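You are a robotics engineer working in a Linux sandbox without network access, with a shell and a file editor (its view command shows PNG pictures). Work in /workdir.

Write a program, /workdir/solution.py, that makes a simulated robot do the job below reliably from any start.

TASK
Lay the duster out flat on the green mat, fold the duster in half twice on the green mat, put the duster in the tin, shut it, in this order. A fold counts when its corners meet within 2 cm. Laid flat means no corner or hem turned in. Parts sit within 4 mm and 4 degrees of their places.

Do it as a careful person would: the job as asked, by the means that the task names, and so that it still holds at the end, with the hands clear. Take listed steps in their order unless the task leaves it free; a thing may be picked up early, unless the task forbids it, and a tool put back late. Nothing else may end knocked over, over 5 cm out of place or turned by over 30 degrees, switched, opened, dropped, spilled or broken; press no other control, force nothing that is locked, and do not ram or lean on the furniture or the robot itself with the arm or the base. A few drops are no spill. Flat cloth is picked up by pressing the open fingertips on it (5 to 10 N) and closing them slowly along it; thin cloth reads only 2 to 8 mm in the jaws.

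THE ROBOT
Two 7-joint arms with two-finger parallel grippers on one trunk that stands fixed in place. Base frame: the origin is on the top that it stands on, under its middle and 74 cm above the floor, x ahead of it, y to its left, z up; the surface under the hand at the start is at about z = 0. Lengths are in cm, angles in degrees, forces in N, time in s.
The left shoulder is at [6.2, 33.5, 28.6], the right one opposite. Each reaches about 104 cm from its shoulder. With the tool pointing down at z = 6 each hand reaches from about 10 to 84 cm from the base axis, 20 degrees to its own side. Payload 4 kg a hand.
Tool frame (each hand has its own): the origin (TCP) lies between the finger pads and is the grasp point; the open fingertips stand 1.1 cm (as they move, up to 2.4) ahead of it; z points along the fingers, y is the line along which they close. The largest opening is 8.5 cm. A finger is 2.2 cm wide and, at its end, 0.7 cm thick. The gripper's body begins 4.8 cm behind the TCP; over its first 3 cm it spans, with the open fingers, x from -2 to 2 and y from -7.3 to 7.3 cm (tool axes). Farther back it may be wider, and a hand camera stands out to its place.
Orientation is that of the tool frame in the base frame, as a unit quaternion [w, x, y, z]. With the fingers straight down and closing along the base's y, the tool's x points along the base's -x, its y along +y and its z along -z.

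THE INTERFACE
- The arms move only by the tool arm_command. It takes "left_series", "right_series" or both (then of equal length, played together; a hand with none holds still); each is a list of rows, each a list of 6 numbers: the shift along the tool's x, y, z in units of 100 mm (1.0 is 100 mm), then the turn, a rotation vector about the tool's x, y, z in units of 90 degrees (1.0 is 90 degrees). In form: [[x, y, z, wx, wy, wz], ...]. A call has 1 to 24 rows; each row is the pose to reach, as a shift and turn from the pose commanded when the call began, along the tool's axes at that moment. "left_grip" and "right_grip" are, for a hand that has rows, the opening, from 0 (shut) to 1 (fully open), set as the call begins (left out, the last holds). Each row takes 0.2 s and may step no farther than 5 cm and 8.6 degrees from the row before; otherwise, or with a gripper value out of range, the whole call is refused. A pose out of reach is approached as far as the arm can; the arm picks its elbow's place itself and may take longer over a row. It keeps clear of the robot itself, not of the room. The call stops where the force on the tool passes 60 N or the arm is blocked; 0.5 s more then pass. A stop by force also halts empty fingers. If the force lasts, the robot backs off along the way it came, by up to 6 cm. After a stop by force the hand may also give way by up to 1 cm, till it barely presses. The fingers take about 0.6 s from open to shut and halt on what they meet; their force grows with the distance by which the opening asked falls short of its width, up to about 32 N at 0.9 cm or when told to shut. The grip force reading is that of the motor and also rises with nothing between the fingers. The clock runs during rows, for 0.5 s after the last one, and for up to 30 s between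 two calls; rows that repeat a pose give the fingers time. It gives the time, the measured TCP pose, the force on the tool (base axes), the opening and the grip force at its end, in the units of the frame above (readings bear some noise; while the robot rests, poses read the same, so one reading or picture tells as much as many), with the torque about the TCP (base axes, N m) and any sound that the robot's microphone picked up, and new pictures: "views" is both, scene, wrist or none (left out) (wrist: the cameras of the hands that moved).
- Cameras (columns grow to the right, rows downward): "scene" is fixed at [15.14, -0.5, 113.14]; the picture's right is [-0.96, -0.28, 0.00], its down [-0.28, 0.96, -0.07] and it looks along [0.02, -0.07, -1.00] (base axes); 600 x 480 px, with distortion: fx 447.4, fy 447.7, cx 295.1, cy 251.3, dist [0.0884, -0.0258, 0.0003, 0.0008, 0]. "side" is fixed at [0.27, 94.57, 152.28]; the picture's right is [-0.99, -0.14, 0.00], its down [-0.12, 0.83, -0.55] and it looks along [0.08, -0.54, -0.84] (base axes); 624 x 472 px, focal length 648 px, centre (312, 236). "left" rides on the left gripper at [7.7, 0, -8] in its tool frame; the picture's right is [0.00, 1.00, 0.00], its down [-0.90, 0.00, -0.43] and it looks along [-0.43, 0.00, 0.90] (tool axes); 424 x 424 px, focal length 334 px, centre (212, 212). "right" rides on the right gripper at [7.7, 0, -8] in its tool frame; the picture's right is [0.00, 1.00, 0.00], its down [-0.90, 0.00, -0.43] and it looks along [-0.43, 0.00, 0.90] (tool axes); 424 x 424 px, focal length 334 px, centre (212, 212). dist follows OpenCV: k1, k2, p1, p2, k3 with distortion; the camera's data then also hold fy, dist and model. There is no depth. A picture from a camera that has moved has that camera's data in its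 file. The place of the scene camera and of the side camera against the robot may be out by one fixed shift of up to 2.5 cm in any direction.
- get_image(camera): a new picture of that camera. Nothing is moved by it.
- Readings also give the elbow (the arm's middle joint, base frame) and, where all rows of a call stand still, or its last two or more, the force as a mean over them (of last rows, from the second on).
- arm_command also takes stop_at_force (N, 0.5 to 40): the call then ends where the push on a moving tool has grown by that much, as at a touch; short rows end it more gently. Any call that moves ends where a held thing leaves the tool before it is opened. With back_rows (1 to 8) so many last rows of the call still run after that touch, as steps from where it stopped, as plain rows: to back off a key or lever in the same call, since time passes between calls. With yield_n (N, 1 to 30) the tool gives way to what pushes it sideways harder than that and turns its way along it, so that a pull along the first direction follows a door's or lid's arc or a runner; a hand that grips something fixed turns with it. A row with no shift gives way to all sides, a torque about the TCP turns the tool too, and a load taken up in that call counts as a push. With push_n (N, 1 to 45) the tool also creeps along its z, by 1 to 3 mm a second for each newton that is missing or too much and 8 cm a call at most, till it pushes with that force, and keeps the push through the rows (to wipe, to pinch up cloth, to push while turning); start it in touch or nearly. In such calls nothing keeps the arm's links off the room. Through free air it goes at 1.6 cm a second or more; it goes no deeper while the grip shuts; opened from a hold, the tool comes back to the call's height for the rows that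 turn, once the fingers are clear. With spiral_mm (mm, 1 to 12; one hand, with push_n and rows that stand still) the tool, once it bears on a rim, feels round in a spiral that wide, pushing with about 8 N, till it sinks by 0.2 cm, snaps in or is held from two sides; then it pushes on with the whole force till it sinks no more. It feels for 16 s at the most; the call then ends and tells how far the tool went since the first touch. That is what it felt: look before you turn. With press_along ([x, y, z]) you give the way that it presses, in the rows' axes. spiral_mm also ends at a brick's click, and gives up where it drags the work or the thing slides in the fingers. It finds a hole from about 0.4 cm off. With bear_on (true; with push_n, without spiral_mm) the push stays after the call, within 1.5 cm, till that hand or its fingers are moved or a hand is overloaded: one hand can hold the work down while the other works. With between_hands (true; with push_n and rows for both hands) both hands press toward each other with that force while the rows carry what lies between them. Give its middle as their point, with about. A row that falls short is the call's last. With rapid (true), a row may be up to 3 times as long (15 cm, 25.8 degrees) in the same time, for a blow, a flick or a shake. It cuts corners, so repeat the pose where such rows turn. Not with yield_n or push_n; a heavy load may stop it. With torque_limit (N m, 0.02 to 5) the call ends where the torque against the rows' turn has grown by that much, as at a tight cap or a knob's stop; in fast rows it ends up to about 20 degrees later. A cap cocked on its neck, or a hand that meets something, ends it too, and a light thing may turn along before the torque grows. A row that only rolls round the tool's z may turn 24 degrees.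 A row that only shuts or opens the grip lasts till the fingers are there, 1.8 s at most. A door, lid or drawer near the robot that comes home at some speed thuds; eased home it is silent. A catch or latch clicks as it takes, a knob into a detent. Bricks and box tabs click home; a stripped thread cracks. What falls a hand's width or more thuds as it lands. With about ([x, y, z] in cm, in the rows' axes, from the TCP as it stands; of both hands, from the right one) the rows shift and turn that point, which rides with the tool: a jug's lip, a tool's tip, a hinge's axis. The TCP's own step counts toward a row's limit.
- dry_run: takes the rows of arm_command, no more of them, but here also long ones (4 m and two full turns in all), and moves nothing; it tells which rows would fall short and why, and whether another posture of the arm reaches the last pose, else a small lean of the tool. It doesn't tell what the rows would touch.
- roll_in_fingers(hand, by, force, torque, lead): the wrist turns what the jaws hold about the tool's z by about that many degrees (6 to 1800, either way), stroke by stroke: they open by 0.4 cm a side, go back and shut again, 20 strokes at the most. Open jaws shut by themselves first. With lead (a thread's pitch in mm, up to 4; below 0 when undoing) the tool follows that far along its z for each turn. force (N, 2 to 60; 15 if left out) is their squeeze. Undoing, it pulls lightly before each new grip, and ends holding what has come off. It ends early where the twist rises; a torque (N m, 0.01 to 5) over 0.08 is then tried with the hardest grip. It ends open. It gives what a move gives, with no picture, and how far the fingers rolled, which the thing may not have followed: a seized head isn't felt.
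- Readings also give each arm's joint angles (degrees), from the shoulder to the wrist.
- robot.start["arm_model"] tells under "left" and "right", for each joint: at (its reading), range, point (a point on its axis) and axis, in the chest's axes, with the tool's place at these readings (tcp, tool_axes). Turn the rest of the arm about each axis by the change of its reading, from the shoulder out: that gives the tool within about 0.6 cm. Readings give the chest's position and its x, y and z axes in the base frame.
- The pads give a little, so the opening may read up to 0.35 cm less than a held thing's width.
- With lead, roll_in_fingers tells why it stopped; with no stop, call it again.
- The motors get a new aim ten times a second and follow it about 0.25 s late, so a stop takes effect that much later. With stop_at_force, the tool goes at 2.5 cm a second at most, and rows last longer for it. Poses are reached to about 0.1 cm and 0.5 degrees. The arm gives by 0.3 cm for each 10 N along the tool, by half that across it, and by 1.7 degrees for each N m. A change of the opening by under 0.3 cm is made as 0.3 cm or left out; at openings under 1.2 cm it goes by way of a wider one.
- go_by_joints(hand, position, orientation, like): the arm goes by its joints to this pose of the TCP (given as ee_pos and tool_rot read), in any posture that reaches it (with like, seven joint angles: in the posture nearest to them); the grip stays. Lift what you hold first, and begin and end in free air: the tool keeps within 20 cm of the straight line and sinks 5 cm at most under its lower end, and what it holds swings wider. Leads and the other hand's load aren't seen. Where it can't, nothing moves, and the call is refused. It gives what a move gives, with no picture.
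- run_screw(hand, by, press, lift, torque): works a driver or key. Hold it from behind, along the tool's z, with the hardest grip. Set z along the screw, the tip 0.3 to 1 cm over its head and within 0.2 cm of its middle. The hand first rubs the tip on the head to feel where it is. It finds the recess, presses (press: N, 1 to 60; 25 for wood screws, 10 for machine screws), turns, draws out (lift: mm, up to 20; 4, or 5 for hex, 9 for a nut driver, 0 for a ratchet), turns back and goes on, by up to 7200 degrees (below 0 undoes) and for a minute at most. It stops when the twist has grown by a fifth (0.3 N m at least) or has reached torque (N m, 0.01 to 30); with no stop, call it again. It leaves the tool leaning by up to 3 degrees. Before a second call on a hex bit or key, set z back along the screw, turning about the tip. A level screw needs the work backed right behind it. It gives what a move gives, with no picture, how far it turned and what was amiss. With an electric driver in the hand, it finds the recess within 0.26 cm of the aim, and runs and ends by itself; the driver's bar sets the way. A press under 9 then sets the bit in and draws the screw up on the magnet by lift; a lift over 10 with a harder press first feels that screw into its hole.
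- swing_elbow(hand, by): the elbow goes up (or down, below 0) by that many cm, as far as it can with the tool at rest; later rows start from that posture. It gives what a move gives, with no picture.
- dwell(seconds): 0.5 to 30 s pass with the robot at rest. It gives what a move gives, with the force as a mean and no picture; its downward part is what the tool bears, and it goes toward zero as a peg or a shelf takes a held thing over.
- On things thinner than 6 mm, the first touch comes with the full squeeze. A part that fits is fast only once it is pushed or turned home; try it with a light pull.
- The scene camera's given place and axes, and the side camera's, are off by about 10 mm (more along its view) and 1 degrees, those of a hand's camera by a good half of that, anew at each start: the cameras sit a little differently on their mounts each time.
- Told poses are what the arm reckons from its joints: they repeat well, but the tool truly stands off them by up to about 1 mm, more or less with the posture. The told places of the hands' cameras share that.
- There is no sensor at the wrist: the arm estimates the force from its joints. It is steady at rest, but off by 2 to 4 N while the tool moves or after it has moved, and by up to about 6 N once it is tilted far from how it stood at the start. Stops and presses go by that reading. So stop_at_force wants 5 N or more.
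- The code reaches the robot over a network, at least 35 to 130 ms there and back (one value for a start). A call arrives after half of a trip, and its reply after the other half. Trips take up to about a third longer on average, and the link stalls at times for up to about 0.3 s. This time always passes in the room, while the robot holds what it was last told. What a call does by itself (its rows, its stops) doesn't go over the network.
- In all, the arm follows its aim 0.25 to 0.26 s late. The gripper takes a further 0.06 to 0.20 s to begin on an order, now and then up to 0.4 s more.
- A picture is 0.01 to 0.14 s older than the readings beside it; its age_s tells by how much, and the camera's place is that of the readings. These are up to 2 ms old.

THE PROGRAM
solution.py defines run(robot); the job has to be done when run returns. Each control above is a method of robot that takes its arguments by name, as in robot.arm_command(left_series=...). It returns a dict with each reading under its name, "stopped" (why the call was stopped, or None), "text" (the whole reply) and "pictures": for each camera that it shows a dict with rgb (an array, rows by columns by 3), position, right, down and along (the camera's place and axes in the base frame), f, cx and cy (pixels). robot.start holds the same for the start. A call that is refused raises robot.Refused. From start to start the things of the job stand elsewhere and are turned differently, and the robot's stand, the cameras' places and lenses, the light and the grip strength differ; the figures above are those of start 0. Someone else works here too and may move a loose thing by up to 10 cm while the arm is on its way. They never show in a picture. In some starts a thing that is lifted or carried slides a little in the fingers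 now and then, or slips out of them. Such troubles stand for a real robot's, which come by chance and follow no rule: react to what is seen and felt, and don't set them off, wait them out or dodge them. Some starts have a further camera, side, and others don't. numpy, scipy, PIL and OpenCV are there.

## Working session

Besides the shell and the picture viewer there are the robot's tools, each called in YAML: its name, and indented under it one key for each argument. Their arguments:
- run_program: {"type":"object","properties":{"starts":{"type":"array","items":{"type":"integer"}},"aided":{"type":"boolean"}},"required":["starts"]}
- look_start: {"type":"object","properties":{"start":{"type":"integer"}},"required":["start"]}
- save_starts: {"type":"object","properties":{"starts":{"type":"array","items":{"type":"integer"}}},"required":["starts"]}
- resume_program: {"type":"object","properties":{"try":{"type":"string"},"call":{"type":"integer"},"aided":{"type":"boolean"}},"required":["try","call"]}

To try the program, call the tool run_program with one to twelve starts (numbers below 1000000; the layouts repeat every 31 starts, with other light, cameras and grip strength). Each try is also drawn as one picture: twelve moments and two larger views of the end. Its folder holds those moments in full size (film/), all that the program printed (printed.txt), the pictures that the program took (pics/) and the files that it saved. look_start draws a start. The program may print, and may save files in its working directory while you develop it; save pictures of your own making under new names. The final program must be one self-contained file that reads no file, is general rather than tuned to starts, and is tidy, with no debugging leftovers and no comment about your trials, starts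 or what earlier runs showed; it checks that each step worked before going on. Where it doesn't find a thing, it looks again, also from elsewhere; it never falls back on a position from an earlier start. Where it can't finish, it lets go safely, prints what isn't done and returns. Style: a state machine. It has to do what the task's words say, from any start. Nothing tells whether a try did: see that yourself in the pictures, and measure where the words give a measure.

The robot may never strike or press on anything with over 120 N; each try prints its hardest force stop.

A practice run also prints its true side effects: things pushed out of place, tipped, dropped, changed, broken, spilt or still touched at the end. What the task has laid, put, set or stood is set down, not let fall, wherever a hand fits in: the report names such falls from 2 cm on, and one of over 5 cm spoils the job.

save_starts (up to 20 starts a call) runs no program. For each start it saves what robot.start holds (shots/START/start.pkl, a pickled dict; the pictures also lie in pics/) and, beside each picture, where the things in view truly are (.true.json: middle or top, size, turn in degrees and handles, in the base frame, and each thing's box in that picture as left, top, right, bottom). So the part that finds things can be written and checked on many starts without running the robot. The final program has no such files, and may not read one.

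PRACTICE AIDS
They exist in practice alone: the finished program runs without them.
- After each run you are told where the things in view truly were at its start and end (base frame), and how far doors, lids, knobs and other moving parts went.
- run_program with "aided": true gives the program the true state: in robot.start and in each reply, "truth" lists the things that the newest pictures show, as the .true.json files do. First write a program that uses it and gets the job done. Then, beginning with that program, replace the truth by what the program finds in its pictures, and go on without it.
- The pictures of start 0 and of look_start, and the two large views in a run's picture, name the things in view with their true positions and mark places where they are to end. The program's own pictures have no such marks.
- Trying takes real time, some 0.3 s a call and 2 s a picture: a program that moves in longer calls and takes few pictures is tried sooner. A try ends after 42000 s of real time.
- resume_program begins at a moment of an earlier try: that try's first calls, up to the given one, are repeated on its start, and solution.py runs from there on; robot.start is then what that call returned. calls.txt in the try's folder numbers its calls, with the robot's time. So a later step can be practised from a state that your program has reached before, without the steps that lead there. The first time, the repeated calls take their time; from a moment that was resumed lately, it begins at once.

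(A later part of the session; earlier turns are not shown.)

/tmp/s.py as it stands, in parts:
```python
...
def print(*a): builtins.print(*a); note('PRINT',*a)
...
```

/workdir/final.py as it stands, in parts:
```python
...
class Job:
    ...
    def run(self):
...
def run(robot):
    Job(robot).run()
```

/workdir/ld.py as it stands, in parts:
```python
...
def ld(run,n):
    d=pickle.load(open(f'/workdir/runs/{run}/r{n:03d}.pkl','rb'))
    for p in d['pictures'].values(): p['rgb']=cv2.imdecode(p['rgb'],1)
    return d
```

```bash
cd /workdir; python3 t18.py 036; python3 t18.py 037
```

```text
runs/036_start0
  flat@99 0.97 z[0.3, 1.0, 0.9, 1.4]
  f1@126 [0.8 0.9]
  V2 2 8.5 0 3 -1 1
     pinch  True w0.16
     pinch  scooped 0.28 w0.28
  check_folds@162 max2.9 xy2.8 z[1.2, 0.6, 1.9, 1.2] top2.0
  S2
     tilt  0.57
     pinch  True w1.12
  check_tin@188 max12.4 xy11.2 z[0.6, 0.5, 6.7, 5.9] top6.7
runs/036_start1
  flat@170 0.98 z[1.8, 0.3, 0.3, 1.5]
  f1@198 [2.4 3.1]
  V1 1.5 4.4 4.6 -0.4 11
     pinch  True w0.2
     pinch  True w0.24
     pinch  True w0.24
  check_folds@254 max4.2 xy4.2 z[1.6, 0.4, 1.5, 1.2] top3.1
  S1
     tilt  0.59
     pinch  True w0.41
  check_tin@282 max9.3 xy9.3 z[0.5, 0.5, 1.0, 0.7] top4.0
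runs/036_start2
  flat@100 0.97 z[0.3, 0.3, 0.8, 0.6]
  f1@127 [0.6 0.7]
  V3 28 -0.2 1.0 7
     pinch  saddle 0.2 w0.2
     pinch  True w0.2
  check_folds@160 max16.9 xy16.9 z[0.6, 0.3, 0.6, 0.8] top4.4
  S1
     tilt  0.60
     pinch  True w0.25
     tilt  0.62
     pinch  True w0.2
     tilt  0.83
     pinch  True w0.2
  check_tin@224 max13.2 xy13.1 z[0.7, 0.5, 0.5, 2.1] top6.3
runs/036_start3
  flat@107 0.98 z[0.3, 0.3, 0.9, 0.4]
  f1@134 [0.6 0.8]
  V2 2 8.5 1 3 -1 1
     pinch  True w0.16
     pinch  scooped 0.36 w0.36
  check_folds@170 max4.5 xy3.2 z[4.3, 0.3, 0.7, 0.4] top4.3
  S1
     tilt  0.52
     pinch  True w1.0
  check_tin@195 max3.3 xy3.3 z[1.3, 0.8, 0.6, 0.5] top2.1
runs/036_start4
  PRINT spread: the duster slipped out of the fingers
  flat@120 0.98 z[0.3, 1.1, 0.8, 0.9]
  f1@147 [0.9 1.1]
  V1 2.7 4.4 4.6 -0.4 11
     pinch  True w0.36
  check_folds@171 max3.7 xy3.2 z[0.4, 0.6, 1.2, 3.1] top3.1
  S2
     tilt  0.61
     pinch  True w0.79
  check_tin@198 max3.5 xy2.1 z[0.5, 0.6, 1.1, 3.5] top3.5
runs/036_start5
  flat@102 0.99 z[0.3, 0.9, 1.2, 0.3]
  f1@129 [0.5 0.9]
  V3 28 0.3 0.6 7
     pinch  saddle 0.19 w0.19
     pinch  True w0.19
  check_folds@163 max13.5 xy13.5 z[1.0, 0.3, 1.3, 0.3] top5.0
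  S1
     tilt  0.50
     pinch  True w0.29
     tilt  0.64
     pinch  True w0.32
     tilt  0.65
     pinch  True w0.29
  check_tin@228 max16.8 xy16.8 z[1.6, 0.5, 1.2, 8.2] top8.2
runs/036_start6
  flat@111 0.98 z[0.3, 1.0, 0.9, 0.3]
  f1@138 [1.2 2. ]
  V2 2 7.5 1 3 -0.5 1
     pinch  True w0.2
     pinch  scooped 0.23 w0.23
  check_folds@174 max3.1 xy3.1 z[0.8, 0.3, 0.7, 0.5] top1.8
  S1
     tilt  0.44
     pinch  True w0.82
  check_tin@199 max2.9 xy2.9 z[1.2, 0.6, 0.7, 0.6] top2.4
runs/036_start7
  flat@99 0.97 z[0.3, 0.8, 0.8, 0.3]
  f1@126 [0.8 2.4]
  V2 2 8.5 2 3 -1 1
     pinch  False w0.0
     pinch  False w0.0
     pinch  True w0.2
     pinch  scooped 0.27 w0.27
  check_folds@183 max5.4 xy5.4 z[0.6, 0.3, 1.0, 0.4] top3.4
  S1
     tilt  0.46
     pinch  True w0.55
  check_tin@209 max3.8 xy3.7 z[0.8, 0.7, 0.6, 0.5] top2.6
runs/036_start9
  flat@121 0.96 z[0.3, 1.0, 1.2, 1.1]
  f1@148 [0.6 0.7]
  V2 3.2 9 1 3 -1 1
     pinch  False w0.0
     pinch  False w0.0
     pinch  False w0.0
  PRINT fold_twice: the duster does not come into the fingers
  f1@199 [0.6 0.7]
  V2 3.2 9 1 3 -1 1
     pinch  True w0.16
     pinch  scooped 0.27 w0.27
  check_folds@232 max3.3 xy3.3 z[0.8, 0.9, 0.7, 0.4] top2.1
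  S2
     tilt  0.61
     pinch  True w0.68
  check_tin@258 max4.5 xy4.3 z[1.3, 2.3, 0.8, 0.5] top3.1
runs/036_start14
  flat@99 0.98 z[0.7, 0.3, 0.9, 0.4]
  f1@126 [0.4 0.9]
  V3 22 0 1.3 7
     pinch  saddle 0.35 w0.35
     pinch  True w0.21
  check_folds@160 max1.6 xy1.5 z[0.6, 0.3, 1.4, 0.8] top3.8
  S1
     tilt  0.74
     pinch  True w0.32
     tilt  0.73
     pinch  True w0.32
     tilt  0.80
     pinch  True w0.32
  check_tin@227 max6.7 xy6.6 z[0.5, 0.5, 1.3, 0.6] top3.9
runs/036_start19
  flat@119 0.93 z[0.6, 1.1, 0.9, 0.3]
  f1@146 [1.  1.2]
  V1 0 3.6 3.8 -0.4 11
     pinch  True w0.88
  check_folds@171 max1.0 xy1.0 z[0.3, 0.5, 0.4, 0.7] top2.9
  S1
     tilt  0.65
     pinch  True w0.92
  check_tin@199 max2.8 xy2.8 z[0.5, 0.6, 0.5, 0.8] top2.5
runs/036_start21
  flat@138 0.98 z[0.8, 0.3, 0.9, 0.3]
  f1@166 [0.4 0.6]
  V1 1.5 3.6 3.8 -0.4 11
     pinch  True w0.14
     pinch  True w0.14
     pinch  True w0.14
  check_folds@220 max18.7 xy18.7 z[0.3, 0.5, 1.1, 0.3] top3.1
  S1
     tilt  0.62
     pinch  True w0.25
     tilt  0.64
     pinch  True w0.68
  check_tin@266 max16.4 xy16.3 z[1.8, 0.1, 5.5, 0.5] top6.8
runs/037_start8
  flat@114 0.99 z[0.3, 0.9, 1.0, 0.6]
  f1@141 [0.6 1.3]
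  V2 2 8.5 1 3 -1 0
     pinch  True w0.22
     pinch  scooped 0.25 w0.25
  check_folds@177 max0.9 xy0.6 z[0.9, 0.7, 0.5, 0.3] top1.6
  S1
     tilt  0.56
     pinch  True w0.83
  check_tin@203 max1.5 xy1.3 z[1.1, 0.8, 0.7, 0.5] top2.2
runs/037_start10
  flat@107 0.98 z[0.6, 0.3, 0.8, 0.3]
  f1@134 [0.4 0.7]
  V1 1.5 4.4 4.6 -0.4 7
     pinch  True w0.55
  check_folds@159 max2.2 xy1.6 z[0.3, 0.4, 1.3, 2.0] top2.1
  S1
     tilt  0.60
     pinch  True w0.68
  check_tin@187 max2.3 xy2.1 z[0.5, 0.5, 0.9, 1.5] top3.0
runs/037_start12
  flat@112 0.98 z[0.3, 0.8, 0.8, 0.3]
  f1@139 [0.6 0.8]
  V3 28 -0.4 1.4 5
     pinch  saddle 0.0 w0.0
  PRINT fold_twice: no saddle
  f1@159 [0.6 0.8]
  V3 28 -0.4 1.4 5
     pinch  saddle 0.45 w0.45
     pinch  True w0.2
  check_folds@192 max1.3 xy1.1 z[0.5, 0.3, 1.4, 0.9] top3.5
  S1
     tilt  0.70
     pinch  True w0.33
     tilt  0.71
     pinch  True w0.35
     tilt  0.78
     pinch  True w0.8
  check_tin@258 max14.8 xy14.8 z[0.5, 0.5, 1.1, 0.6] top3.8
runs/037_start13
  flat@99 0.98 z[0.3, 0.3, 0.3, 0.3]
  f1@126 [0.3 0.7]
  V2 3.2 9 0 3 -1 1
     pinch  True w0.15
     pinch  scooped 0.0 w0.0
  V2 2 9.5 0 3 -1 1
     pinch  True w0.2
     pinch  scooped 0.0 w0.0
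runs/037_start16
  flat@157 0.95 z[1.1, 0.3, 0.2, 0.8]
  f1@184 [1. 1.]
  V1 0 4.4 4.6 -0.4 11
     pinch  True w0.19
     pinch  True w0.27
     pinch  True w0.23
  check_folds@238 max3.7 xy3.7 z[1.0, 0.8, 2.3, 0.9] top2.3
  S2
     tilt  0.61
     pinch  True w0.46
  check_tin@267 max3.6 xy3.6 z[0.5, 0.7, 1.7, 0.6] top2.4
runs/037_start17
  PRINT spread: the duster slipped out of the fingers
  PRINT spread: the duster slipped out of the fingers
runs/037_start18
  flat@100 0.97 z[1.4, 1.1, 1.1, 0.3]
  f1@127 [1.  1.3]
  V2 3.2 9 2 3 -1 1
     pinch  True w0.19
     pinch  scooped 0.24 w0.24
  check_folds@161 max3.1 xy3.0 z[1.3, 0.7, 1.2, 0.3] top2.2
  S1
     tilt  0.75
     pinch  True w0.35
     tilt  0.66
     pinch  True w0.88
  check_tin@204 max3.7 xy3.7 z[1.7, 0.9, 1.4, 0.5] top3.4
runs/037_start20
  flat@156 0.97 z[1.2, 1.1, 0.4, 0.3]
  f1@183 [0.4 1. ]
  V1 2.7 3.6 3.8 -0.4 11
     pinch  True w0.19
     pinch  True w0.19
     pinch  True w0.25
  check_folds@237 max4.3 xy3.9 z[0.3, 0.8, 0.5, 2.3] top3.3
  S1
     tilt  0.60
     pinch  True w0.28
     tilt  0.61
     pinch  True w0.31
     tilt  0.62
     pinch  True w0.28
  check_tin@301 max5.1 xy4.9 z[0.5, 0.9, 1.1, 1.8] top3.6
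runs/037_start22
  flat@111 0.98 z[0.5, 0.8, 1.1, 0.3]
  f1@138 [0.4 1. ]
  V3 22 -0.2 1.0 9
     pinch  saddle 0.21 w0.21
     pinch  True w0.21
  check_folds@172 max15.8 xy15.8 z[0.3, 0.3, 1.5, 0.6] top4.1
  S1
     tilt  0.52
     pinch  True w0.29
     tilt  0.70
     pinch  True w0.29
     tilt  0.66
     pinch  True w0.29
  check_tin@236 max18.7 xy17.7 z[1.2, 0.6, 1.6, 7.7] top7.7
runs/037_start24
  flat@101 0.99 z[0.3, 1.2, 0.7, 0.3]
  f1@128 [0.8 1.1]
  V2 2 9.5 1 2.6 -1 1
     pinch  False w0.2
     pinch  False w0.0
     pinch  False w0.0
  PRINT fold_twice: the duster does not come into the fingers
  f1@179 [0.7 0.9]
  V2 2 9.5 1 2.6 -1 1
     pinch  True w0.24
     pinch  scooped 0.0 w0.0
  V2 2 9.5 0 3 -1 1
     pinch  True w0.27
     pinch  scooped 0.32 w0.32
  check_folds@242 max1.0 xy0.9 z[0.9, 0.6, 0.5, 0.4] top2.4
  S1
     tilt  0.69
     pinch  True w0.92
  check_tin@268 max4.9 xy4.9 z[0.7, 0.6, 0.5, 0.5] top3.5
runs/037_start25
  flat@101 0.98 z[0.3, 1.1, 0.9, 1.3]
  f1@128 [1.1 1.2]
  V1 1.5 5.4 5.6 -0.4 11
     pinch  True w0.92
  check_folds@153 max8.9 xy8.9 z[0.3, 1.0, 1.4, 1.0] top3.3
  S1
     tilt  0.56
     pinch  True w1.04
  check_tin@181 max16.9 xy16.9 z[0.5, 1.5, 0.5, 1.0] top4.1
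runs/037_start26
  flat@105 0.98 z[0.3, 1.1, 0.9, 0.3]
  f1@132 [1.  1.1]
  V2 2 7.5 2 3 -0.5 0
     pinch  True w0.17
     pinch  scooped 0.23 w0.23
  check_folds@166 max1.0 xy0.7 z[1.0, 0.7, 0.5, 0.3] top1.7
  S1
     tilt  0.53
     pinch  True w0.73
  check_tin@191 max5.1 xy5.1 z[0.8, 0.7, 0.6, 0.5] top2.7
```

```bash
cd /workdir; cat v.py z.py st.py lg.py; awk '/STATE stow/{f=1} f' runs/037_start26/log.txt | cut -c1-220 | head -90
```

```text
# v.py cols H run:n:cam ...   (cam: l r s d)
import sys;from ld import *
cols,H=int(sys.argv[1]),int(sys.argv[2]);ims=[];C=dict(l='left',r='right',s='scene',d='side')
run=None
for a in sys.argv[3:]:
    if '_' in a: run=a;continue
    n=int(a.rstrip('lrsdw'))
    for c in a.lstrip('0123456789'):
        P=ld(run,n)['pictures'];im=P[C.get(c) or [k for k in P if k in('left','right')][0]]['rgb'][:,:,::-1]
        im=cv2.resize(im,(int(im.shape[1]*H/im.shape[0]),H),interpolation=cv2.INTER_AREA if H<im.shape[0] else cv2.INTER_CUBIC)
        cv2.putText(im,f'{run[:3]}.{run[9:]} {n}{c}',(3,14),0,.5,(0,0,255),1);ims.append(im)
rows=[np.hstack(ims[i:i+cols]) for i in range(0,len(ims),cols)]
W=max(r.shape[1] for r in rows)
cv2.imwrite('/workdir/m.png',np.vstack([np.pad(r,((0,0),(0,W-r.shape[1]),(0,0))) for r in rows]))
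# z.py cols run n n ... : zoom on the jaws
import sys;from ld import *
cols=int(sys.argv[1]);ims=[]
for a in sys.argv[2:]:
    if '_' in a: run=a;continue
    d=ld(run,int(a));P=d['pictures'];c=[k for k in P if k in('left','right')][0]
    im=cv2.resize(P[c]['rgb'][170:424,105:320,::-1],None,fx=1.85,fy=1.85,interpolation=cv2.INTER_CUBIC)
    im=np.uint8(255*(im/255.)**.7)
    cv2.putText(im,f"{run[:3]}.{run[9:]} {a} w{d[c+'_grip_width']}",(3,14),0,.5,(0,0,255),1);ims.append(im)
while len(ims)%cols: ims.append(0*ims[0])
cv2.imwrite('/workdir/m.png',np.vstack([np.hstack(ims[i:i+cols]) for i in range(0,len(ims),cols)]))
# st.py SIZE COLS run[:from-to] ...: top-down picture at each find_duster, labelled with what followed
from off import *
import pickle,os
size,cols=int(sys.argv[1]),int(sys.argv[2]); cx,cy,reach=map(float,os.environ.get('A','20,14,27').split(',')); ims=[]
for run in sys.argv[3:]:
    lo,hi=0,9999
    if ':' in run: run,r=run.split(':'); lo,hi=map(int,r.split('-'))
    st=pickle.load(open(sorted(glob.glob(f'runs/{run}/state*.pk'))[-1],'rb')); items=[]; n=0; pics=[]; last=None
    for l in open(f'runs/{run}/log.txt'):
        m=re.match(r'(\d+) \w+ t=',l)
        if m:
            n=int(m[1])
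            if "'wrist'" in l: pics.append(n)
        if l.startswith('STATE'): pics=[]
        if l.startswith('== find_duster'): last=[pics[-1],[],re.search(r'Outline\((a\S+)',l)[1]]; items.append(last)
        if last and re.match(r'>> (drag|lay|tug|\w+)|STATE (fold|check|stow|put)|PRINT',l) and l.split()[1] not in('take','trail','stretch','release','let_go','move_tin'): last[1].append(l.split()[1][:8] if l[0]!='P' else '!')
    for n,acts,area in items:
        if not lo<=n<=hi: continue
        d=ld(run,n); r=R0(); r.start=d; a=Arms(r); c=[k for k in d['pictures'] if k in HANDS][0]; p=d['pictures'][c]
        s=Sight(p,st['gains'][c],st['fixes'][c],((),()),a.width(c)); s.rgb=p['rgb']; t={t['name']:t for t in d.get('truth',[])}.get('duster')
        o=Outline([s],(cx,cy) if not t or t['centre'][1]>-8 else t['centre'][:2],reach); o.rim=o.rim[:0]
        ims.append(draw(s,o,t and np.array(t['own_corners']),f"{run[9:]}.{n} {t and t['lies_open']} {area} {' '.join(acts)}",size))
    if os.environ.get('R'):
        while len(ims)%cols: ims.append(0*ims[0])
show(ims,cols)
# compact log: lg.py run from to
import sys,re
L=open(f'/workdir/runs/{sys.argv[1]}/log.txt').read().split('\n');a,b=int(sys.argv[2]),int(sys.argv[3]);n=0;out=''
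for l in L:
    m=re.match(r'(\d+) \w+ t=(\S+) real=\d+ (\{.*?\})(.*)',l)
    if m:
        n=int(m[1])
        if a<=n<=b:
            o=re.sub(r"'views': '\w+',? ?|'position.*\]|[{}']",'',m[3]);o=re.sub(r'(\.\d\d)\d+',r'\1',o).replace('stop_at_force','saf').replace('_grip','')
            rest=re.sub(r"stopped in .*?force on the tool ch[^\[]*",'STOP ',m[4]); rest=re.sub(r"'hardest press.*",'',rest)
            out+=f"\n{n} t{m[2]} {o} "+rest.strip()[:200]
    elif a<=n<=b:
        if re.match(r'    [lr] ',l): out+=' |'+re.sub(r',| q .*','',l.strip()) if len(sys.argv)<5 else ' |'+l.strip().replace(',','')
        elif l.startswith('  margin'): out+=' M'+l.split()[1]
        elif l.startswith('    T'): out+=' '+l.strip().replace(',','') if 'T' in __import__('os').environ else ''
        elif l.startswith('    B'): out+=' '+l.strip().replace(',','')
        else: out+='\n  # '+l[:260]
print(out)
STATE stow after call 168
>> S1
>> take [. right [23.2, 17.1, 0.3, -0.4, -2.0, 0.0] Tip([23.2, 15.4] 450 q0.00) [1.70 5.20 10.00 90 0.00 0.36]]
  margin 6.0 at 3 of 8 {'right': [18.0, 17.0, 11.0, -0.0, -2.0, 0.0]}
169 arm_ t=358.2 real=2234 {'right_grip': 0.611764705882353}  
    r [18.11, 17.18, 13.65] F [-0.7, 0.2, 3.8] w 5.25 0.1 q [100, 40, 38, 88, -25, 59, -57] e [2, -6, 60]
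170 arm_ t=359.1 real=2236 {'views': 'wrist'}  
    r [18.12, 17.13, 13.63] F [-1.1, 0.0, 3.7] w 5.25 0.1 q [100, 40, 38, 88, -25, 59, -57] e [2, -6, 60]
    T [[16.5, 29.1, 1.0], [16.6, 29.6, 0.7], [17.0, 29.2, 0.5], [17.1, 29.5, 0.3]] top 1.7 open 0.27 
    B tin [47.9, -20.5, 2.5] 25.0 0
    B tin lid [35.0, -40.6, 1.8] 131.0 0
== hover [. right [23.2, 17.1, 0.3, -0.4, -2.0, 0.0] 5.20] -> Outline(a0.173 open0.48 [Tip([16.0, 15.7] 47 q0.88)])
== differs [] -> False
171 arm_ t=360.9 real=2240 {'right_grip': 0.611764705882353}  
    r [23.19, 17.06, 3.56] F [-1.4, -1.5, 0.8] w 5.25 0.0 q [91, 51, 33, 89, -31, 49, -48] e [6, 0, 55]
172 arm_ t=362.4 real=2251 {'stop_at_force': 5} stopped in row 5 (right hand): the force on the tool changed by as much as was asked; the commanded pose now l 
    r [23.16, 17.12, 2.61] F [-0.6, -0.8, 1.6] w 5.25 0.1 q [91, 51, 32, 90, -32, 47, -47] e [6, 0, 55]
173 arm_ t=363.5 real=2264 {'push_n': 10.8}  
    r [23.17, 17.36, 2.45] F [-0.7, -0.8, 8.2] M [0.45, 0.22, 0.04] w 5.31 0.7 q [90, 51, 32, 90, -32, 46, -47] e [6, 0, 55]
174 arm_ t=365.1 real=2277 {'push_n': 10.8}  
    r [23.21, 16.41, 2.54] F [-1.3, -4.9, 12.3] M [-0.24, 0.3, -0.21] w 5.41 4.1 q [84, 45, 23, 103, -40, 29, -35] e [10, -3, 58]
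175 arm_ t=366.5 real=2287 {'push_n': 10.8}  
    r [23.18, 16.79, 2.47] F [-1.2, -2.3, 9.3] M [-0.1, -0.04, -0.07] w 5.35 2.2 q [88, 48, 28, 97, -35, 37, -42] e [8, -2, 57]
== tilt_onto_mat [. right [0.0, 1.0] 10.80] -> 0.53
176 arm_ t=367.7 real=2299 {'right_grip': np.float64(0.5223529411764707), 'push_n': 10.8}  
    r [23.2, 16.88, 2.6] F [0.1, -8.6, 12.0] M [-0.36, 0.16, 0.07] w 4.65 6.5 q [89, 48, 29, 96, -34, 40, -43] e [7, -1, 56]
177 arm_ t=369.8 real=2325 {'right_grip': np.float64(0.4329411764705883), 'push_n': 10.8}  
    r [23.2, 17.9, 2.74] F [1.6, 3.0, 4.3] M [-0.01, -0.02, -0.09] w 3.76 0.0 q [89, 48, 28, 95, -35, 38, -43] e [7, -1, 56]
178 arm_ t=371.0 real=2341 {'right_grip': np.float64(0.34352941176470586), 'push_n': 10.8}  
    r [23.24, 17.71, 2.73] F [0.2, -11.5, 12.9] M [-0.24, 0.18, -0.02] w 2.84 5.2 q [89, 49, 29, 94, -34, 40, -44] e [7, -1, 56]
179 arm_ t=372.7 real=2365 {'right_grip': np.float64(0.25411764705882356), 'push_n': 10.8}  
    r [23.22, 18.63, 2.78] F [1.0, -2.3, 8.7] M [0.21, 0.26, 0.03] w 2.05 0.0 q [88, 49, 28, 94, -35, 40, -44] e [7, -1, 56]
180 arm_ t=373.9 real=2384 {'right_grip': np.float64(0.16470588235294117), 'push_n': 10.8}  
    r [23.23, 18.79, 2.83] F [-0.6, -6.7, 10.5] M [0.22, 0.22, -0.15] w 1.16 4.8 q [88, 49, 28, 94, -35, 40, -44] e [7, -1, 56]
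181 arm_ t=375.1 real=2404 {'right_grip': 0.058823529411764705, 'push_n': 4.8}  
    r [23.17, 18.88, 2.85] F [0.4, -2.9, 4.2] M [0.02, 0.2, -0.19] w 0.73 20.6 q [89, 49, 29, 93, -34, 40, -44] e [7, -1, 56]
182 arm_ t=376.4 real=2424 {'right_grip': 0.0, 'push_n': 3.8}  
    r [23.21, 18.91, 2.85] F [-1.6, -2.7, 4.4] M [-0.15, 0.15, -0.15] w 0.73 21.3 q [89, 49, 29, 93, -34, 40, -44] e [7, -1, 56]
183 arm_ t=377.2 real=2436 {'views': 'both'}  
    r [23.21, 18.91, 2.85] F [-1.5, -2.7, 4.4] w 0.73 20.9 q [89, 49, 29, 93, -34, 40, -44] e [7, -1, 56]
    T [[16.2, 28.4, 0.9], [16.7, 29.7, 0.7], [17.1, 29.5, 0.6], [17.1, 29.5, 0.3]] top 2.6 open 0.24 
    B tin [47.9, -20.5, 2.5] 25.0 0
    B tin lid [35.0, -40.6, 1.8] 131.0 0
184 arm_ t=378.2 real=2452 {'views': 'both'}  
    r [23.31, 18.97, 3.22] F [-0.7, 0.3, 1.2] w 0.73 20.3 q [89, 49, 29, 93, -34, 41, -45] e [7, -1, 56]
    T [[16.3, 28.5, 0.8], [16.7, 29.8, 0.7], [17.1, 29.5, 0.6], [17.1, 29.5, 0.3]] top 3.0 open 0.24 
    B tin [47.9, -20.5, 2.5] 25.0 0
    B tin lid [35.0, -40.6, 1.8] 131.0 0
== pinch [. right [23.2, 17.1, 0.3, -0.4, -2.0, 0.0] 5.20 10.00 449.55] -> True
  margin 6.6 at 0 of 9 {'right': [23.0, 22.0, 19.0, -0.0, 0.0, 0.0]}
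185 arm_ t=380.7 real=2491 {'views': 'both'}  
    r [23.5, 22.15, 21.4] F [-0.6, 1.6, 0.9] w 0.73 20.7 q [89, 43, 36, 65, -24, 78, -57] e [7, -4, 59]
    T [[16.8, 23.4, 9.5], [17.3, 22.7, 7.7], [17.5, 21.9, 7.4], [17.9, 21.3, 5.9]] top 21.2 open 0.08 
    B tin [47.9, -20.5, 2.5] 25.0 0
    B tin lid [35.0, -40.6, 1.8] 131.0 0
  margin 9.4 at 18 of 19 {'right': [46.0, -17.0, 19.0, 25.0, 0.0, 0.0]}
186 arm_ t=385.2 real=2550 {'views': 'both'}  
    r [46.18, -16.91, 21.32] F [-0.2, 0.6, 1.1] w 0.69 19.0 q [47, 24, 35, 98, -15, 63, 18] e [19, -21, 67]
    T [[39.8, -19.1, 9.4], [40.7, -19.2, 7.5], [41.2, -20.0, 7.2], [42.4, -20.8, 5.5]] top 21.2 open 0.08 
    B tin [47.9, -20.5, 2.5] 25.0 0
    B tin lid [35.0, -40.6, 1.8] 131.0 0
187 arm_ t=386.0 real=2561 {'views': 'wrist'}  
    r [46.14, -16.87, 21.3] F [-0.4, 1.0, 1.1] w 0.69 19.7 q [47, 24, 35, 98, -15, 63, 18] e [19, -21, 67]
    T [[39.4, -18.3, 9.4], [40.2, -18.4, 7.5], [40.6, -19.2, 7.2], [41.5, -19.4, 5.5]] top 21.2 open 0.08 
    B tin [47.9, -20.5, 2.5] 25.0 0
    B tin lid [35.0, -40.6, 1.8] 131.0 0
== follow [R([47.95, -20.42] 25.2 [18.4, 18.4] t5.0) [.]] -> 0.71
188 arm_ t=388.1 real=2587 {'views': 'both'}  
    r [43.41, -10.82, 13.81] F [0.2, -0.7, 0.6] w 0.69 19.6 q [53, 31, 32, 104, -20, 51, 14] e [20, -16, 65]
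    T [[36.4, -12.1, 2.0], [37.1, -12.0, 0.1], [37.1, -12.3, 0.2], [44.9, -14.4, 2.0]] top 13.7 open 0.11 
    B tin [47.9, -20.5, 2.5] 25.0 0
    B tin lid [35.0, -40.6, 1.8] 131.0 0
  margin 4.6 at 17 of 18 {'right': [49.0, -24.0, 2.0, 25.0, -7.0, 14.0]}
189 arm_ t=395.8 real=2789 {'views': 'both', 'stop_at_force': 12}  
    r [49.16, -22.96, 3.79] F [0.3, -1.1, 1.1] w 0.69 19.4 q [48, 45, 37, 110, -18, 32, 20] e [26, -11, 58]
    T [[39.3, -17.4, 0.8], [39.3, -16.0, 0.7], [39.0, -16.2, 0.6], [44.1, -16.0, 0.5]] top 3.8 open 0.24 
    B tin [47.9, -20.5, 2.5] 25.0 0
    B tin lid [35.0, -40.6, 1.8] 131.0 0
190 arm_ t=397.1 real=2816 {'views': 'both', 'right_grip': 0.3635294117647059}  
    r [49.67, -24.0, 4.02] F [0.2, 0.3, 0.4] w 3.07 0.2 q [47, 45, 37, 110, -18, 32, 21] e [27, -12, 58]
    T [[39.3, -17.5, 0.8], [39.3, -16.0, 0.7], [39.0, -16.3, 0.6], [44.1, -16.1, 0.5]] top 2.7 open 0.25 
    B tin [47.9, -20.5, 2.5] 25.0 0
    B tin lid [35.0, -40.6, 1.8] 131.0 0
191 arm_ t=398.5 real=2825 {}  
    r [49.67, -24.03, 14.09] F [-1.3, -0.2, 2.0] w 3.07 0.1 q [52, 34, 45, 105, -11, 46, 19] e [21, -14, 63]
STATE check_tin after call 191
192 arm_ t=399.6 real=2828 {}  
    r [49.64, -24.0, 18.21] F [0.1, 1.8, 0.5] w 3.07 0.0 q [54, 30, 47, 102, -8, 52, 18] e [19, -16, 65]
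193 go_b t=402.5 real=2835 {'hand': 'right', 'position': [43.645174197801886, -22.904208656735918, 26.848903930105084]}  
    r [43.62, -22.89, 26.82] F [-0.4, 0.2, 0.6] w 3.07 0.1 q [13, 2, 3, 116, -10, 44, 26] e [7, -33, 71]
```

```bash
cd /workdir; cat ld.py; cat > c.py <<'E'
# c.py cols size run n[cam] ... : crop of the scene picture round the duster (or raw wrist with l/r/w)
import sys;from ld import *
cols,H=int(sys.argv[1]),int(sys.argv[2]);ims=[];C=dict(l='left',r='right',s='scene',d='side')
for a in sys.argv[3:]:
    if '_' in a: run=a;continue
    n=int(a.rstrip('lrsdw')); d=ld(run,n); P=d['pictures']
    for c in a.lstrip('0123456789') or 's':
        name=C.get(c) or [k for k in P if k in('left','right')][0]
        if name not in P: ims.append(np.zeros((H,H,3),np.uint8)); continue
        p=P[name]; im=p['rgb'][:,:,::-1]
        if c in 'sd':
            t=[t for t in d['truth'] if t['name']=='duster']; x=np.array(t[0]['centre'] if t else [24,15,0])-p['position']; v=np.array([p['right'],p['down'],p['along']])@x
            u=(int(p['cx']+p['f']*v[0]/v[2]),int(p['cy']+p['f']*v[1]/v[2])); im=cv2.getRectSubPix(np.ascontiguousarray(im),(150,150),u)
        im=np.uint8(255*(cv2.resize(im,(H,H),interpolation=cv2.INTER_AREA if H<im.shape[0] else cv2.INTER_CUBIC)/255.)**.8)
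        cv2.putText(im,f'{run[:3]}.{run[9:]} {n}{c}',(3,14),0,.5,(0,0,255),1);ims.append(im)
while len(ims)%cols: ims.append(0*ims[0])
cv2.imwrite('/workdir/m.png',np.vstack([np.hstack(ims[i:i+cols]) for i in range(0,len(ims),cols)]))
E
ls runs/037_start26/*.pkl | tail -25 | xargs -n1 basename | tr '\n' ' '; python3 c.py 5 330 037_start26 168w 170w 184w 185w 187w 188w 189w 190w 195w 185s
```

```text
import pickle,cv2,glob,numpy as np
def ld(run,n):
    d=pickle.load(open(f'/workdir/runs/{run}/r{n:03d}.pkl','rb'))
    for p in d['pictures'].values(): p['rgb']=cv2.imdecode(p['rgb'],1)
    return d
r130.pkl r131.pkl r132.pkl r136.pkl r139.pkl r149.pkl r150.pkl r152.pkl r156.pkl r158.pkl r162.pkl r163.pkl r164.pkl r165.pkl r168.pkl r170.pkl r183.pkl r184.pkl r185.pkl r186.pkl r187.pkl r188.pkl r189.pkl r190.pkl r195.pkl 
```

View /workdir/m.png

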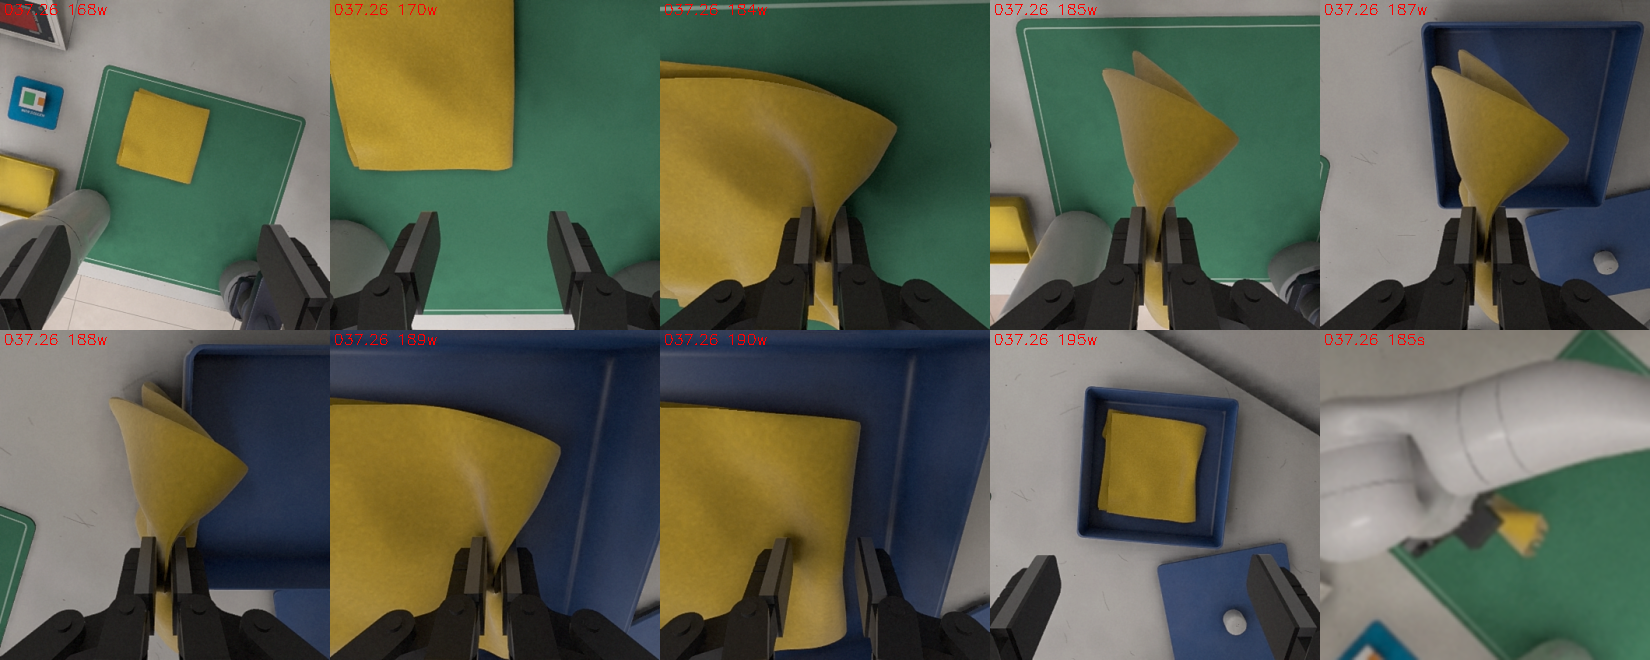

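```bash
cd /workdir; cat > tr.py <<'E'
# tr.py STATE run... : corner track from a state on
import sys,re
for run in sys.argv[2:]:
    print(run); on=False; last=None; hand=''
    for l in open(f'runs/{run}/log.txt'):
        if l.startswith('STATE'): 
            if on: print('  ',l.strip())
            on=l.split()[1] in sys.argv[1].split(',')
        m=re.match(r'(\d+) \w+ t=',l)
        if m: n=m[1]; hand=''
        if re.match(r'    [lr] \[',l): hand+=' '+l.strip()[0]+re.search(r'\[.*?\]',l)[0].replace(',','')+' w'+l.split(' w ')[1].split()[0]
        if on and l.startswith('    T'):
            t=l.strip()[2:].replace(',','').split(' open')[0]
            if t!=last: print('  ',n,t,hand)
            last=t
        if on and l.startswith(('== pinch','PRINT','>> V','>> S')): print('  ',l.strip()[:3],l.strip()[-22:])
E
python3 tr.py stow 037_start8 037_start24 036_start19 037_start10 036_start6 036_start3
```

```text
037_start8
   >>  >> S1
   182 [[16.9 28.3 0.9] [16.6 28.8 0.7] [16.6 28.6 0.5] [16.7 28.9 0.3]] top 1.6  r[28.44 16.69 13.65] w5.18
   195 [[16.7 28.2 0.9] [16.7 29.1 0.6] [16.7 28.9 0.5] [16.7 28.9 0.3]] top 2.5  r[23.42 18.41 2.81] w0.83
   196 [[16.7 28.4 0.8] [16.7 29.3 0.6] [16.7 29.0 0.4] [16.7 28.9 0.3]] top 2.8  r[23.3 18.46 3.25] w0.83
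   ==   10.00 450.53] -> True
   197 [[16.8 24.8 9.7] [17.2 25.1 8.2] [16.8 23.8 7.8] [17.1 23.2 7.2]] top 20.5  r[23.29 21.78 21.3] w0.83
   198 [[46.7 7.8 9.5] [47.2 8.0 8.0] [46.8 6.7 7.7] [47.1 6.1 7.1]] top 20.4  r[53.1 5.01 21.26] w0.83
   199 [[46.5 7.2 9.5] [47.0 7.3 7.9] [46.5 5.9 7.7] [46.9 5.2 7.2]] top 20.5  r[53.05 5.05 21.28] w0.83
   200 [[46.3 14.4 2.1] [46.8 14.7 0.6] [46.3 13.4 0.3] [46.8 11.5 0.1]] top 12.9  r[52.77 11.43 13.77] w0.83
   201 [[46.2 7.1 1.1] [46.7 8.3 0.8] [46.2 8.2 0.7] [46.5 8.4 0.5]] top 3.7  r[52.92 -1.95 3.81] w0.83
   202 [[46.2 7.1 1.1] [46.7 8.3 0.8] [46.2 8.2 0.7] [46.5 8.4 0.5]] top 2.2  r[52.91 -3.18 4.13] w3.24
   STATE check_tin after call 203
037_start24
   >>  >> S1
   247 [[18.5 28.2 0.9] [18.5 28.9 0.6] [17.9 28.6 0.5] [17.8 28.8 0.4]] top 2.4  r[28.49 15.58 13.6] w5.24
   260 [[18.3 28.8 0.8] [18.4 29.6 0.5] [18.0 29.1 0.4] [17.8 28.9 0.3]] top 2.6  r[23.74 18.56 3.0] w0.92
   261 [[18.3 28.9 0.8] [18.4 29.6 0.5] [18.0 29.2 0.4] [17.8 28.9 0.3]] top 3.0  r[23.63 18.6 3.4] w0.92
   ==   10.00 444.00] -> True
   262 [[18.2 23.6 9.1] [18.7 23.8 7.3] [18.5 23.3 7.1] [18.3 20.8 5.2]] top 20.7  r[24.05 21.91 21.35] w0.92
   263 [[47.2 -10.7 8.9] [47.6 -10.9 7.1] [47.2 -11.2 6.9] [45.7 -13.3 5.0]] top 20.4  r[51.67 -15.09 21.1] w0.88
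   264 [[47.6 -10.5 8.9] [48.0 -10.7 7.1] [47.6 -10.9 6.9] [46.4 -12.6 4.9]] top 20.5  r[51.65 -15.08 21.11] w0.88
   265 [[51.8 -4.2 1.6] [51.6 -5.6 0.1] [50.0 -6.1 0.1] [52.4 -10.8 0.5]] top 13.1  r[55.35 -9.45 13.79] w0.88
   266 [[47.2 -9.4 0.7] [48.8 -8.7 0.6] [47.7 -8.3 0.5] [50.3 -12.4 0.5]] top 3.6  r[47.71 -20.52 3.8] w0.53
   267 [[46.9 -9.7 0.7] [48.6 -8.9 0.6] [47.6 -8.5 0.5] [50.1 -12.6 0.5]] top 3.4  r[47.02 -21.43 4.12] w2.92
   STATE check_tin after call 268
036_start19
   >>  >> S1
   178 [[17.0 1.0 0.3] [17.0 0.6 0.5] [16.5 0.1 0.4] [16.7 0.4 0.7]] top 2.9  r[18.56 11.94 13.65] w5.24
   191 [[17.0 0.9 0.3] [17.2 0.1 0.3] [16.7 -0.5 0.3] [17.0 0.0 0.7]] top 3.0  r[23.58 9.64 2.82] w0.96
   192 [[17.0 0.9 0.3] [17.2 0.1 0.3] [16.7 -0.5 0.3] [17.0 -0.1 0.7]] top 3.3  r[23.69 9.47 3.21] w0.92
   ==   10.00 269.51] -> True
   193 [[18.6 9.0 6.1] [18.3 6.3 6.1] [19.3 5.6 5.4] [18.4 5.2 8.4]] top 21.2  r[23.53 6.07 21.31] w0.36
   194 [[34.9 -22.6 6.0] [34.8 -25.7 6.0] [36.0 -26.4 5.2] [35.0 -26.7 8.2]] top 21.1  r[39.91 -25.21 21.2] w0.36
   195 [[34.8 -22.4 6.0] [34.7 -25.1 5.9] [35.8 -25.9 5.2] [34.9 -26.3 8.2]] top 21.1  r[39.88 -25.16 21.18] w0.36
   196 [[35.5 -30.5 3.1] [34.7 -30.5 0.1] [36.0 -30.5 0.1] [35.1 -34.7 1.1]] top 13.7  r[40.03 -31.8 13.75] w0.36
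   197 [[33.8 -27.0 0.5] [34.3 -27.6 0.6] [36.0 -29.0 0.5] [35.3 -27.2 0.8]] top 4.7  r[39.91 -18.29 4.03] w0.36
   198 [[33.9 -27.3 0.5] [34.3 -27.9 0.6] [36.1 -29.2 0.5] [35.3 -27.5 0.9]] top 3.8  r[39.9 -17.14 4.21] w2.76
   STATE check_tin after call 199
037_start10
   >>  >> S1
   166 [[16.9 1.5 0.3] [16.9 1.4 0.4] [16.5 2.5 1.3] [16.5 2.9 2.0]] top 2.1  r[18.37 13.53 13.61] w5.21
   179 [[16.9 1.5 0.3] [17.1 0.9 0.3] [16.6 1.8 0.7] [16.4 2.5 1.4]] top 3.1  r[23.34 11.89 2.84] w0.76
   180 [[16.9 1.5 0.3] [17.2 0.7 0.3] [16.7 1.5 0.6] [16.5 2.2 1.3]] top 3.4  r[23.46 11.65 3.19] w0.68
   ==   10.00 270.25] -> True
   181 [[17.6 10.5 5.0] [17.5 9.7 5.5] [17.9 7.3 7.1] [18.1 6.5 8.8]] top 20.7  r[23.35 8.37 21.4] w0.65
   182 [[47.8 -14.0 5.0] [46.6 -14.3 5.1] [44.1 -15.3 6.7] [43.0 -15.5 8.6]] top 20.4  r[46.39 -19.88 21.22] w0.32
   183 [[47.3 -13.8 5.0] [45.1 -14.2 5.1] [43.3 -15.5 6.8] [42.6 -15.7 8.7]] top 20.5  r[46.36 -19.85 21.25] w0.32
   184 [[40.7 -15.1 0.5] [39.7 -15.7 0.5] [38.7 -17.2 0.1] [37.5 -17.5 1.1]] top 13.1  r[40.25 -22.03 13.78] w0.32
   185 [[42.4 -15.6 0.5] [41.7 -16.3 0.5] [42.4 -16.4 0.8] [43.5 -15.5 1.5]] top 4.8  r[52.76 -17.32 3.94] w0.32
   186 [[42.6 -15.6 0.5] [41.9 -16.2 0.5] [42.5 -16.3 0.8] [43.7 -15.5 1.5]] top 4.4  r[53.9 -16.93 4.15] w2.72
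   STATE check_tin after call 187
036_start6
   >>  >> S1
   178 [[17.3 29.5 0.8] [17.4 29.9 0.3] [17.0 28.1 0.7] [18.4 27.0 0.5]] top 1.8  r[18.93 17.32 13.63] w5.25
   191 [[17.2 29.1 0.9] [17.5 30.1 0.3] [17.0 28.2 0.6] [18.4 27.0 0.5]] top 3.1  r[24.07 19.19 2.91] w0.82
   192 [[17.2 29.1 1.0] [17.5 30.1 0.3] [17.0 28.2 0.6] [18.4 27.0 0.5]] top 3.6  r[24.08 19.17 3.48] w0.82
   ==   10.00 450.00] -> True
   193 [[17.2 24.8 9.7] [17.7 23.7 7.6] [17.1 23.5 9.3] [18.7 22.3 9.8]] top 21.2  r[24.2 22.51 21.37] w0.82
   194 [[33.8 -14.8 9.6] [34.3 -16.0 7.6] [33.7 -16.2 9.2] [35.2 -17.6 9.8]] top 21.2  r[40.77 -17.19 21.36] w0.82
   195 [[34.0 -14.3 9.6] [34.5 -15.4 7.5] [33.8 -15.6 9.2] [35.3 -17.0 9.7]] top 21.2  r[40.76 -17.13 21.35] w0.82
   196 [[33.9 -7.3 2.2] [34.4 -8.1 0.1] [33.6 -8.8 1.8] [35.1 -10.3 2.2]] top 13.7  r[40.72 -10.54 13.78] w0.82
   197 [[34.8 -14.3 1.1] [35.4 -13.2 0.5] [34.5 -15.0 0.7] [35.8 -16.1 0.6]] top 4.1  r[40.7 -23.79 3.78] w0.82
   198 [[34.8 -14.4 1.2] [35.4 -13.3 0.5] [34.5 -15.1 0.7] [35.8 -16.2 0.6]] top 3.3  r[40.72 -24.96 4.14] w3.23
   STATE check_tin after call 199
036_start3
   >>  >> S1
   174 [[19.2 28.9 4.3] [19.5 29.6 0.3] [17.0 27.6 0.7] [17.1 27.9 0.4]] top 4.3  r[18.8 16.89 13.7] w5.24
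   187 [[19.1 29.3 4.2] [19.5 29.7 0.3] [17.0 27.8 0.7] [17.1 27.9 0.4]] top 4.2  r[23.79 18.88 2.87] w1.04
   188 [[19.1 29.5 4.2] [19.4 29.7 0.3] [17.1 28.0 0.7] [17.1 27.9 0.4]] top 4.2  r[23.9 18.93 3.27] w1.0
   ==   10.00 449.82] -> True
   189 [[18.1 26.2 8.5] [18.1 25.2 6.9] [18.0 23.7 8.8] [18.5 22.9 8.1]] top 20.9  r[23.91 22.23 21.34] w1.0
   190 [[46.6 -15.1 8.2] [47.9 -15.2 6.6] [49.1 -15.4 8.6] [49.9 -15.0 7.9]] top 20.5  r[50.17 -9.39 21.22] w0.76
   191 [[46.5 -15.1 8.2] [48.0 -15.2 6.6] [49.1 -15.3 8.6] [50.1 -14.9 7.9]] top 20.6  r[50.15 -9.37 21.26] w0.76
   192 [[38.5 -15.0 1.5] [41.1 -15.3 0.2] [41.6 -15.6 1.4] [42.7 -15.1 0.5]] top 13.1  r[43.61 -9.37 13.79] w0.76
   193 [[46.5 -15.9 1.3] [45.2 -15.7 0.8] [48.5 -16.6 0.6] [48.2 -16.3 0.5]] top 3.9  r[56.98 -9.51 3.77] w0.76
   194 [[46.5 -15.9 1.3] [45.2 -15.8 0.8] [48.4 -16.6 0.6] [48.1 -16.4 0.5]] top 2.1  r[58.14 -9.5 4.08] w3.16
   STATE check_tin after call 195
```

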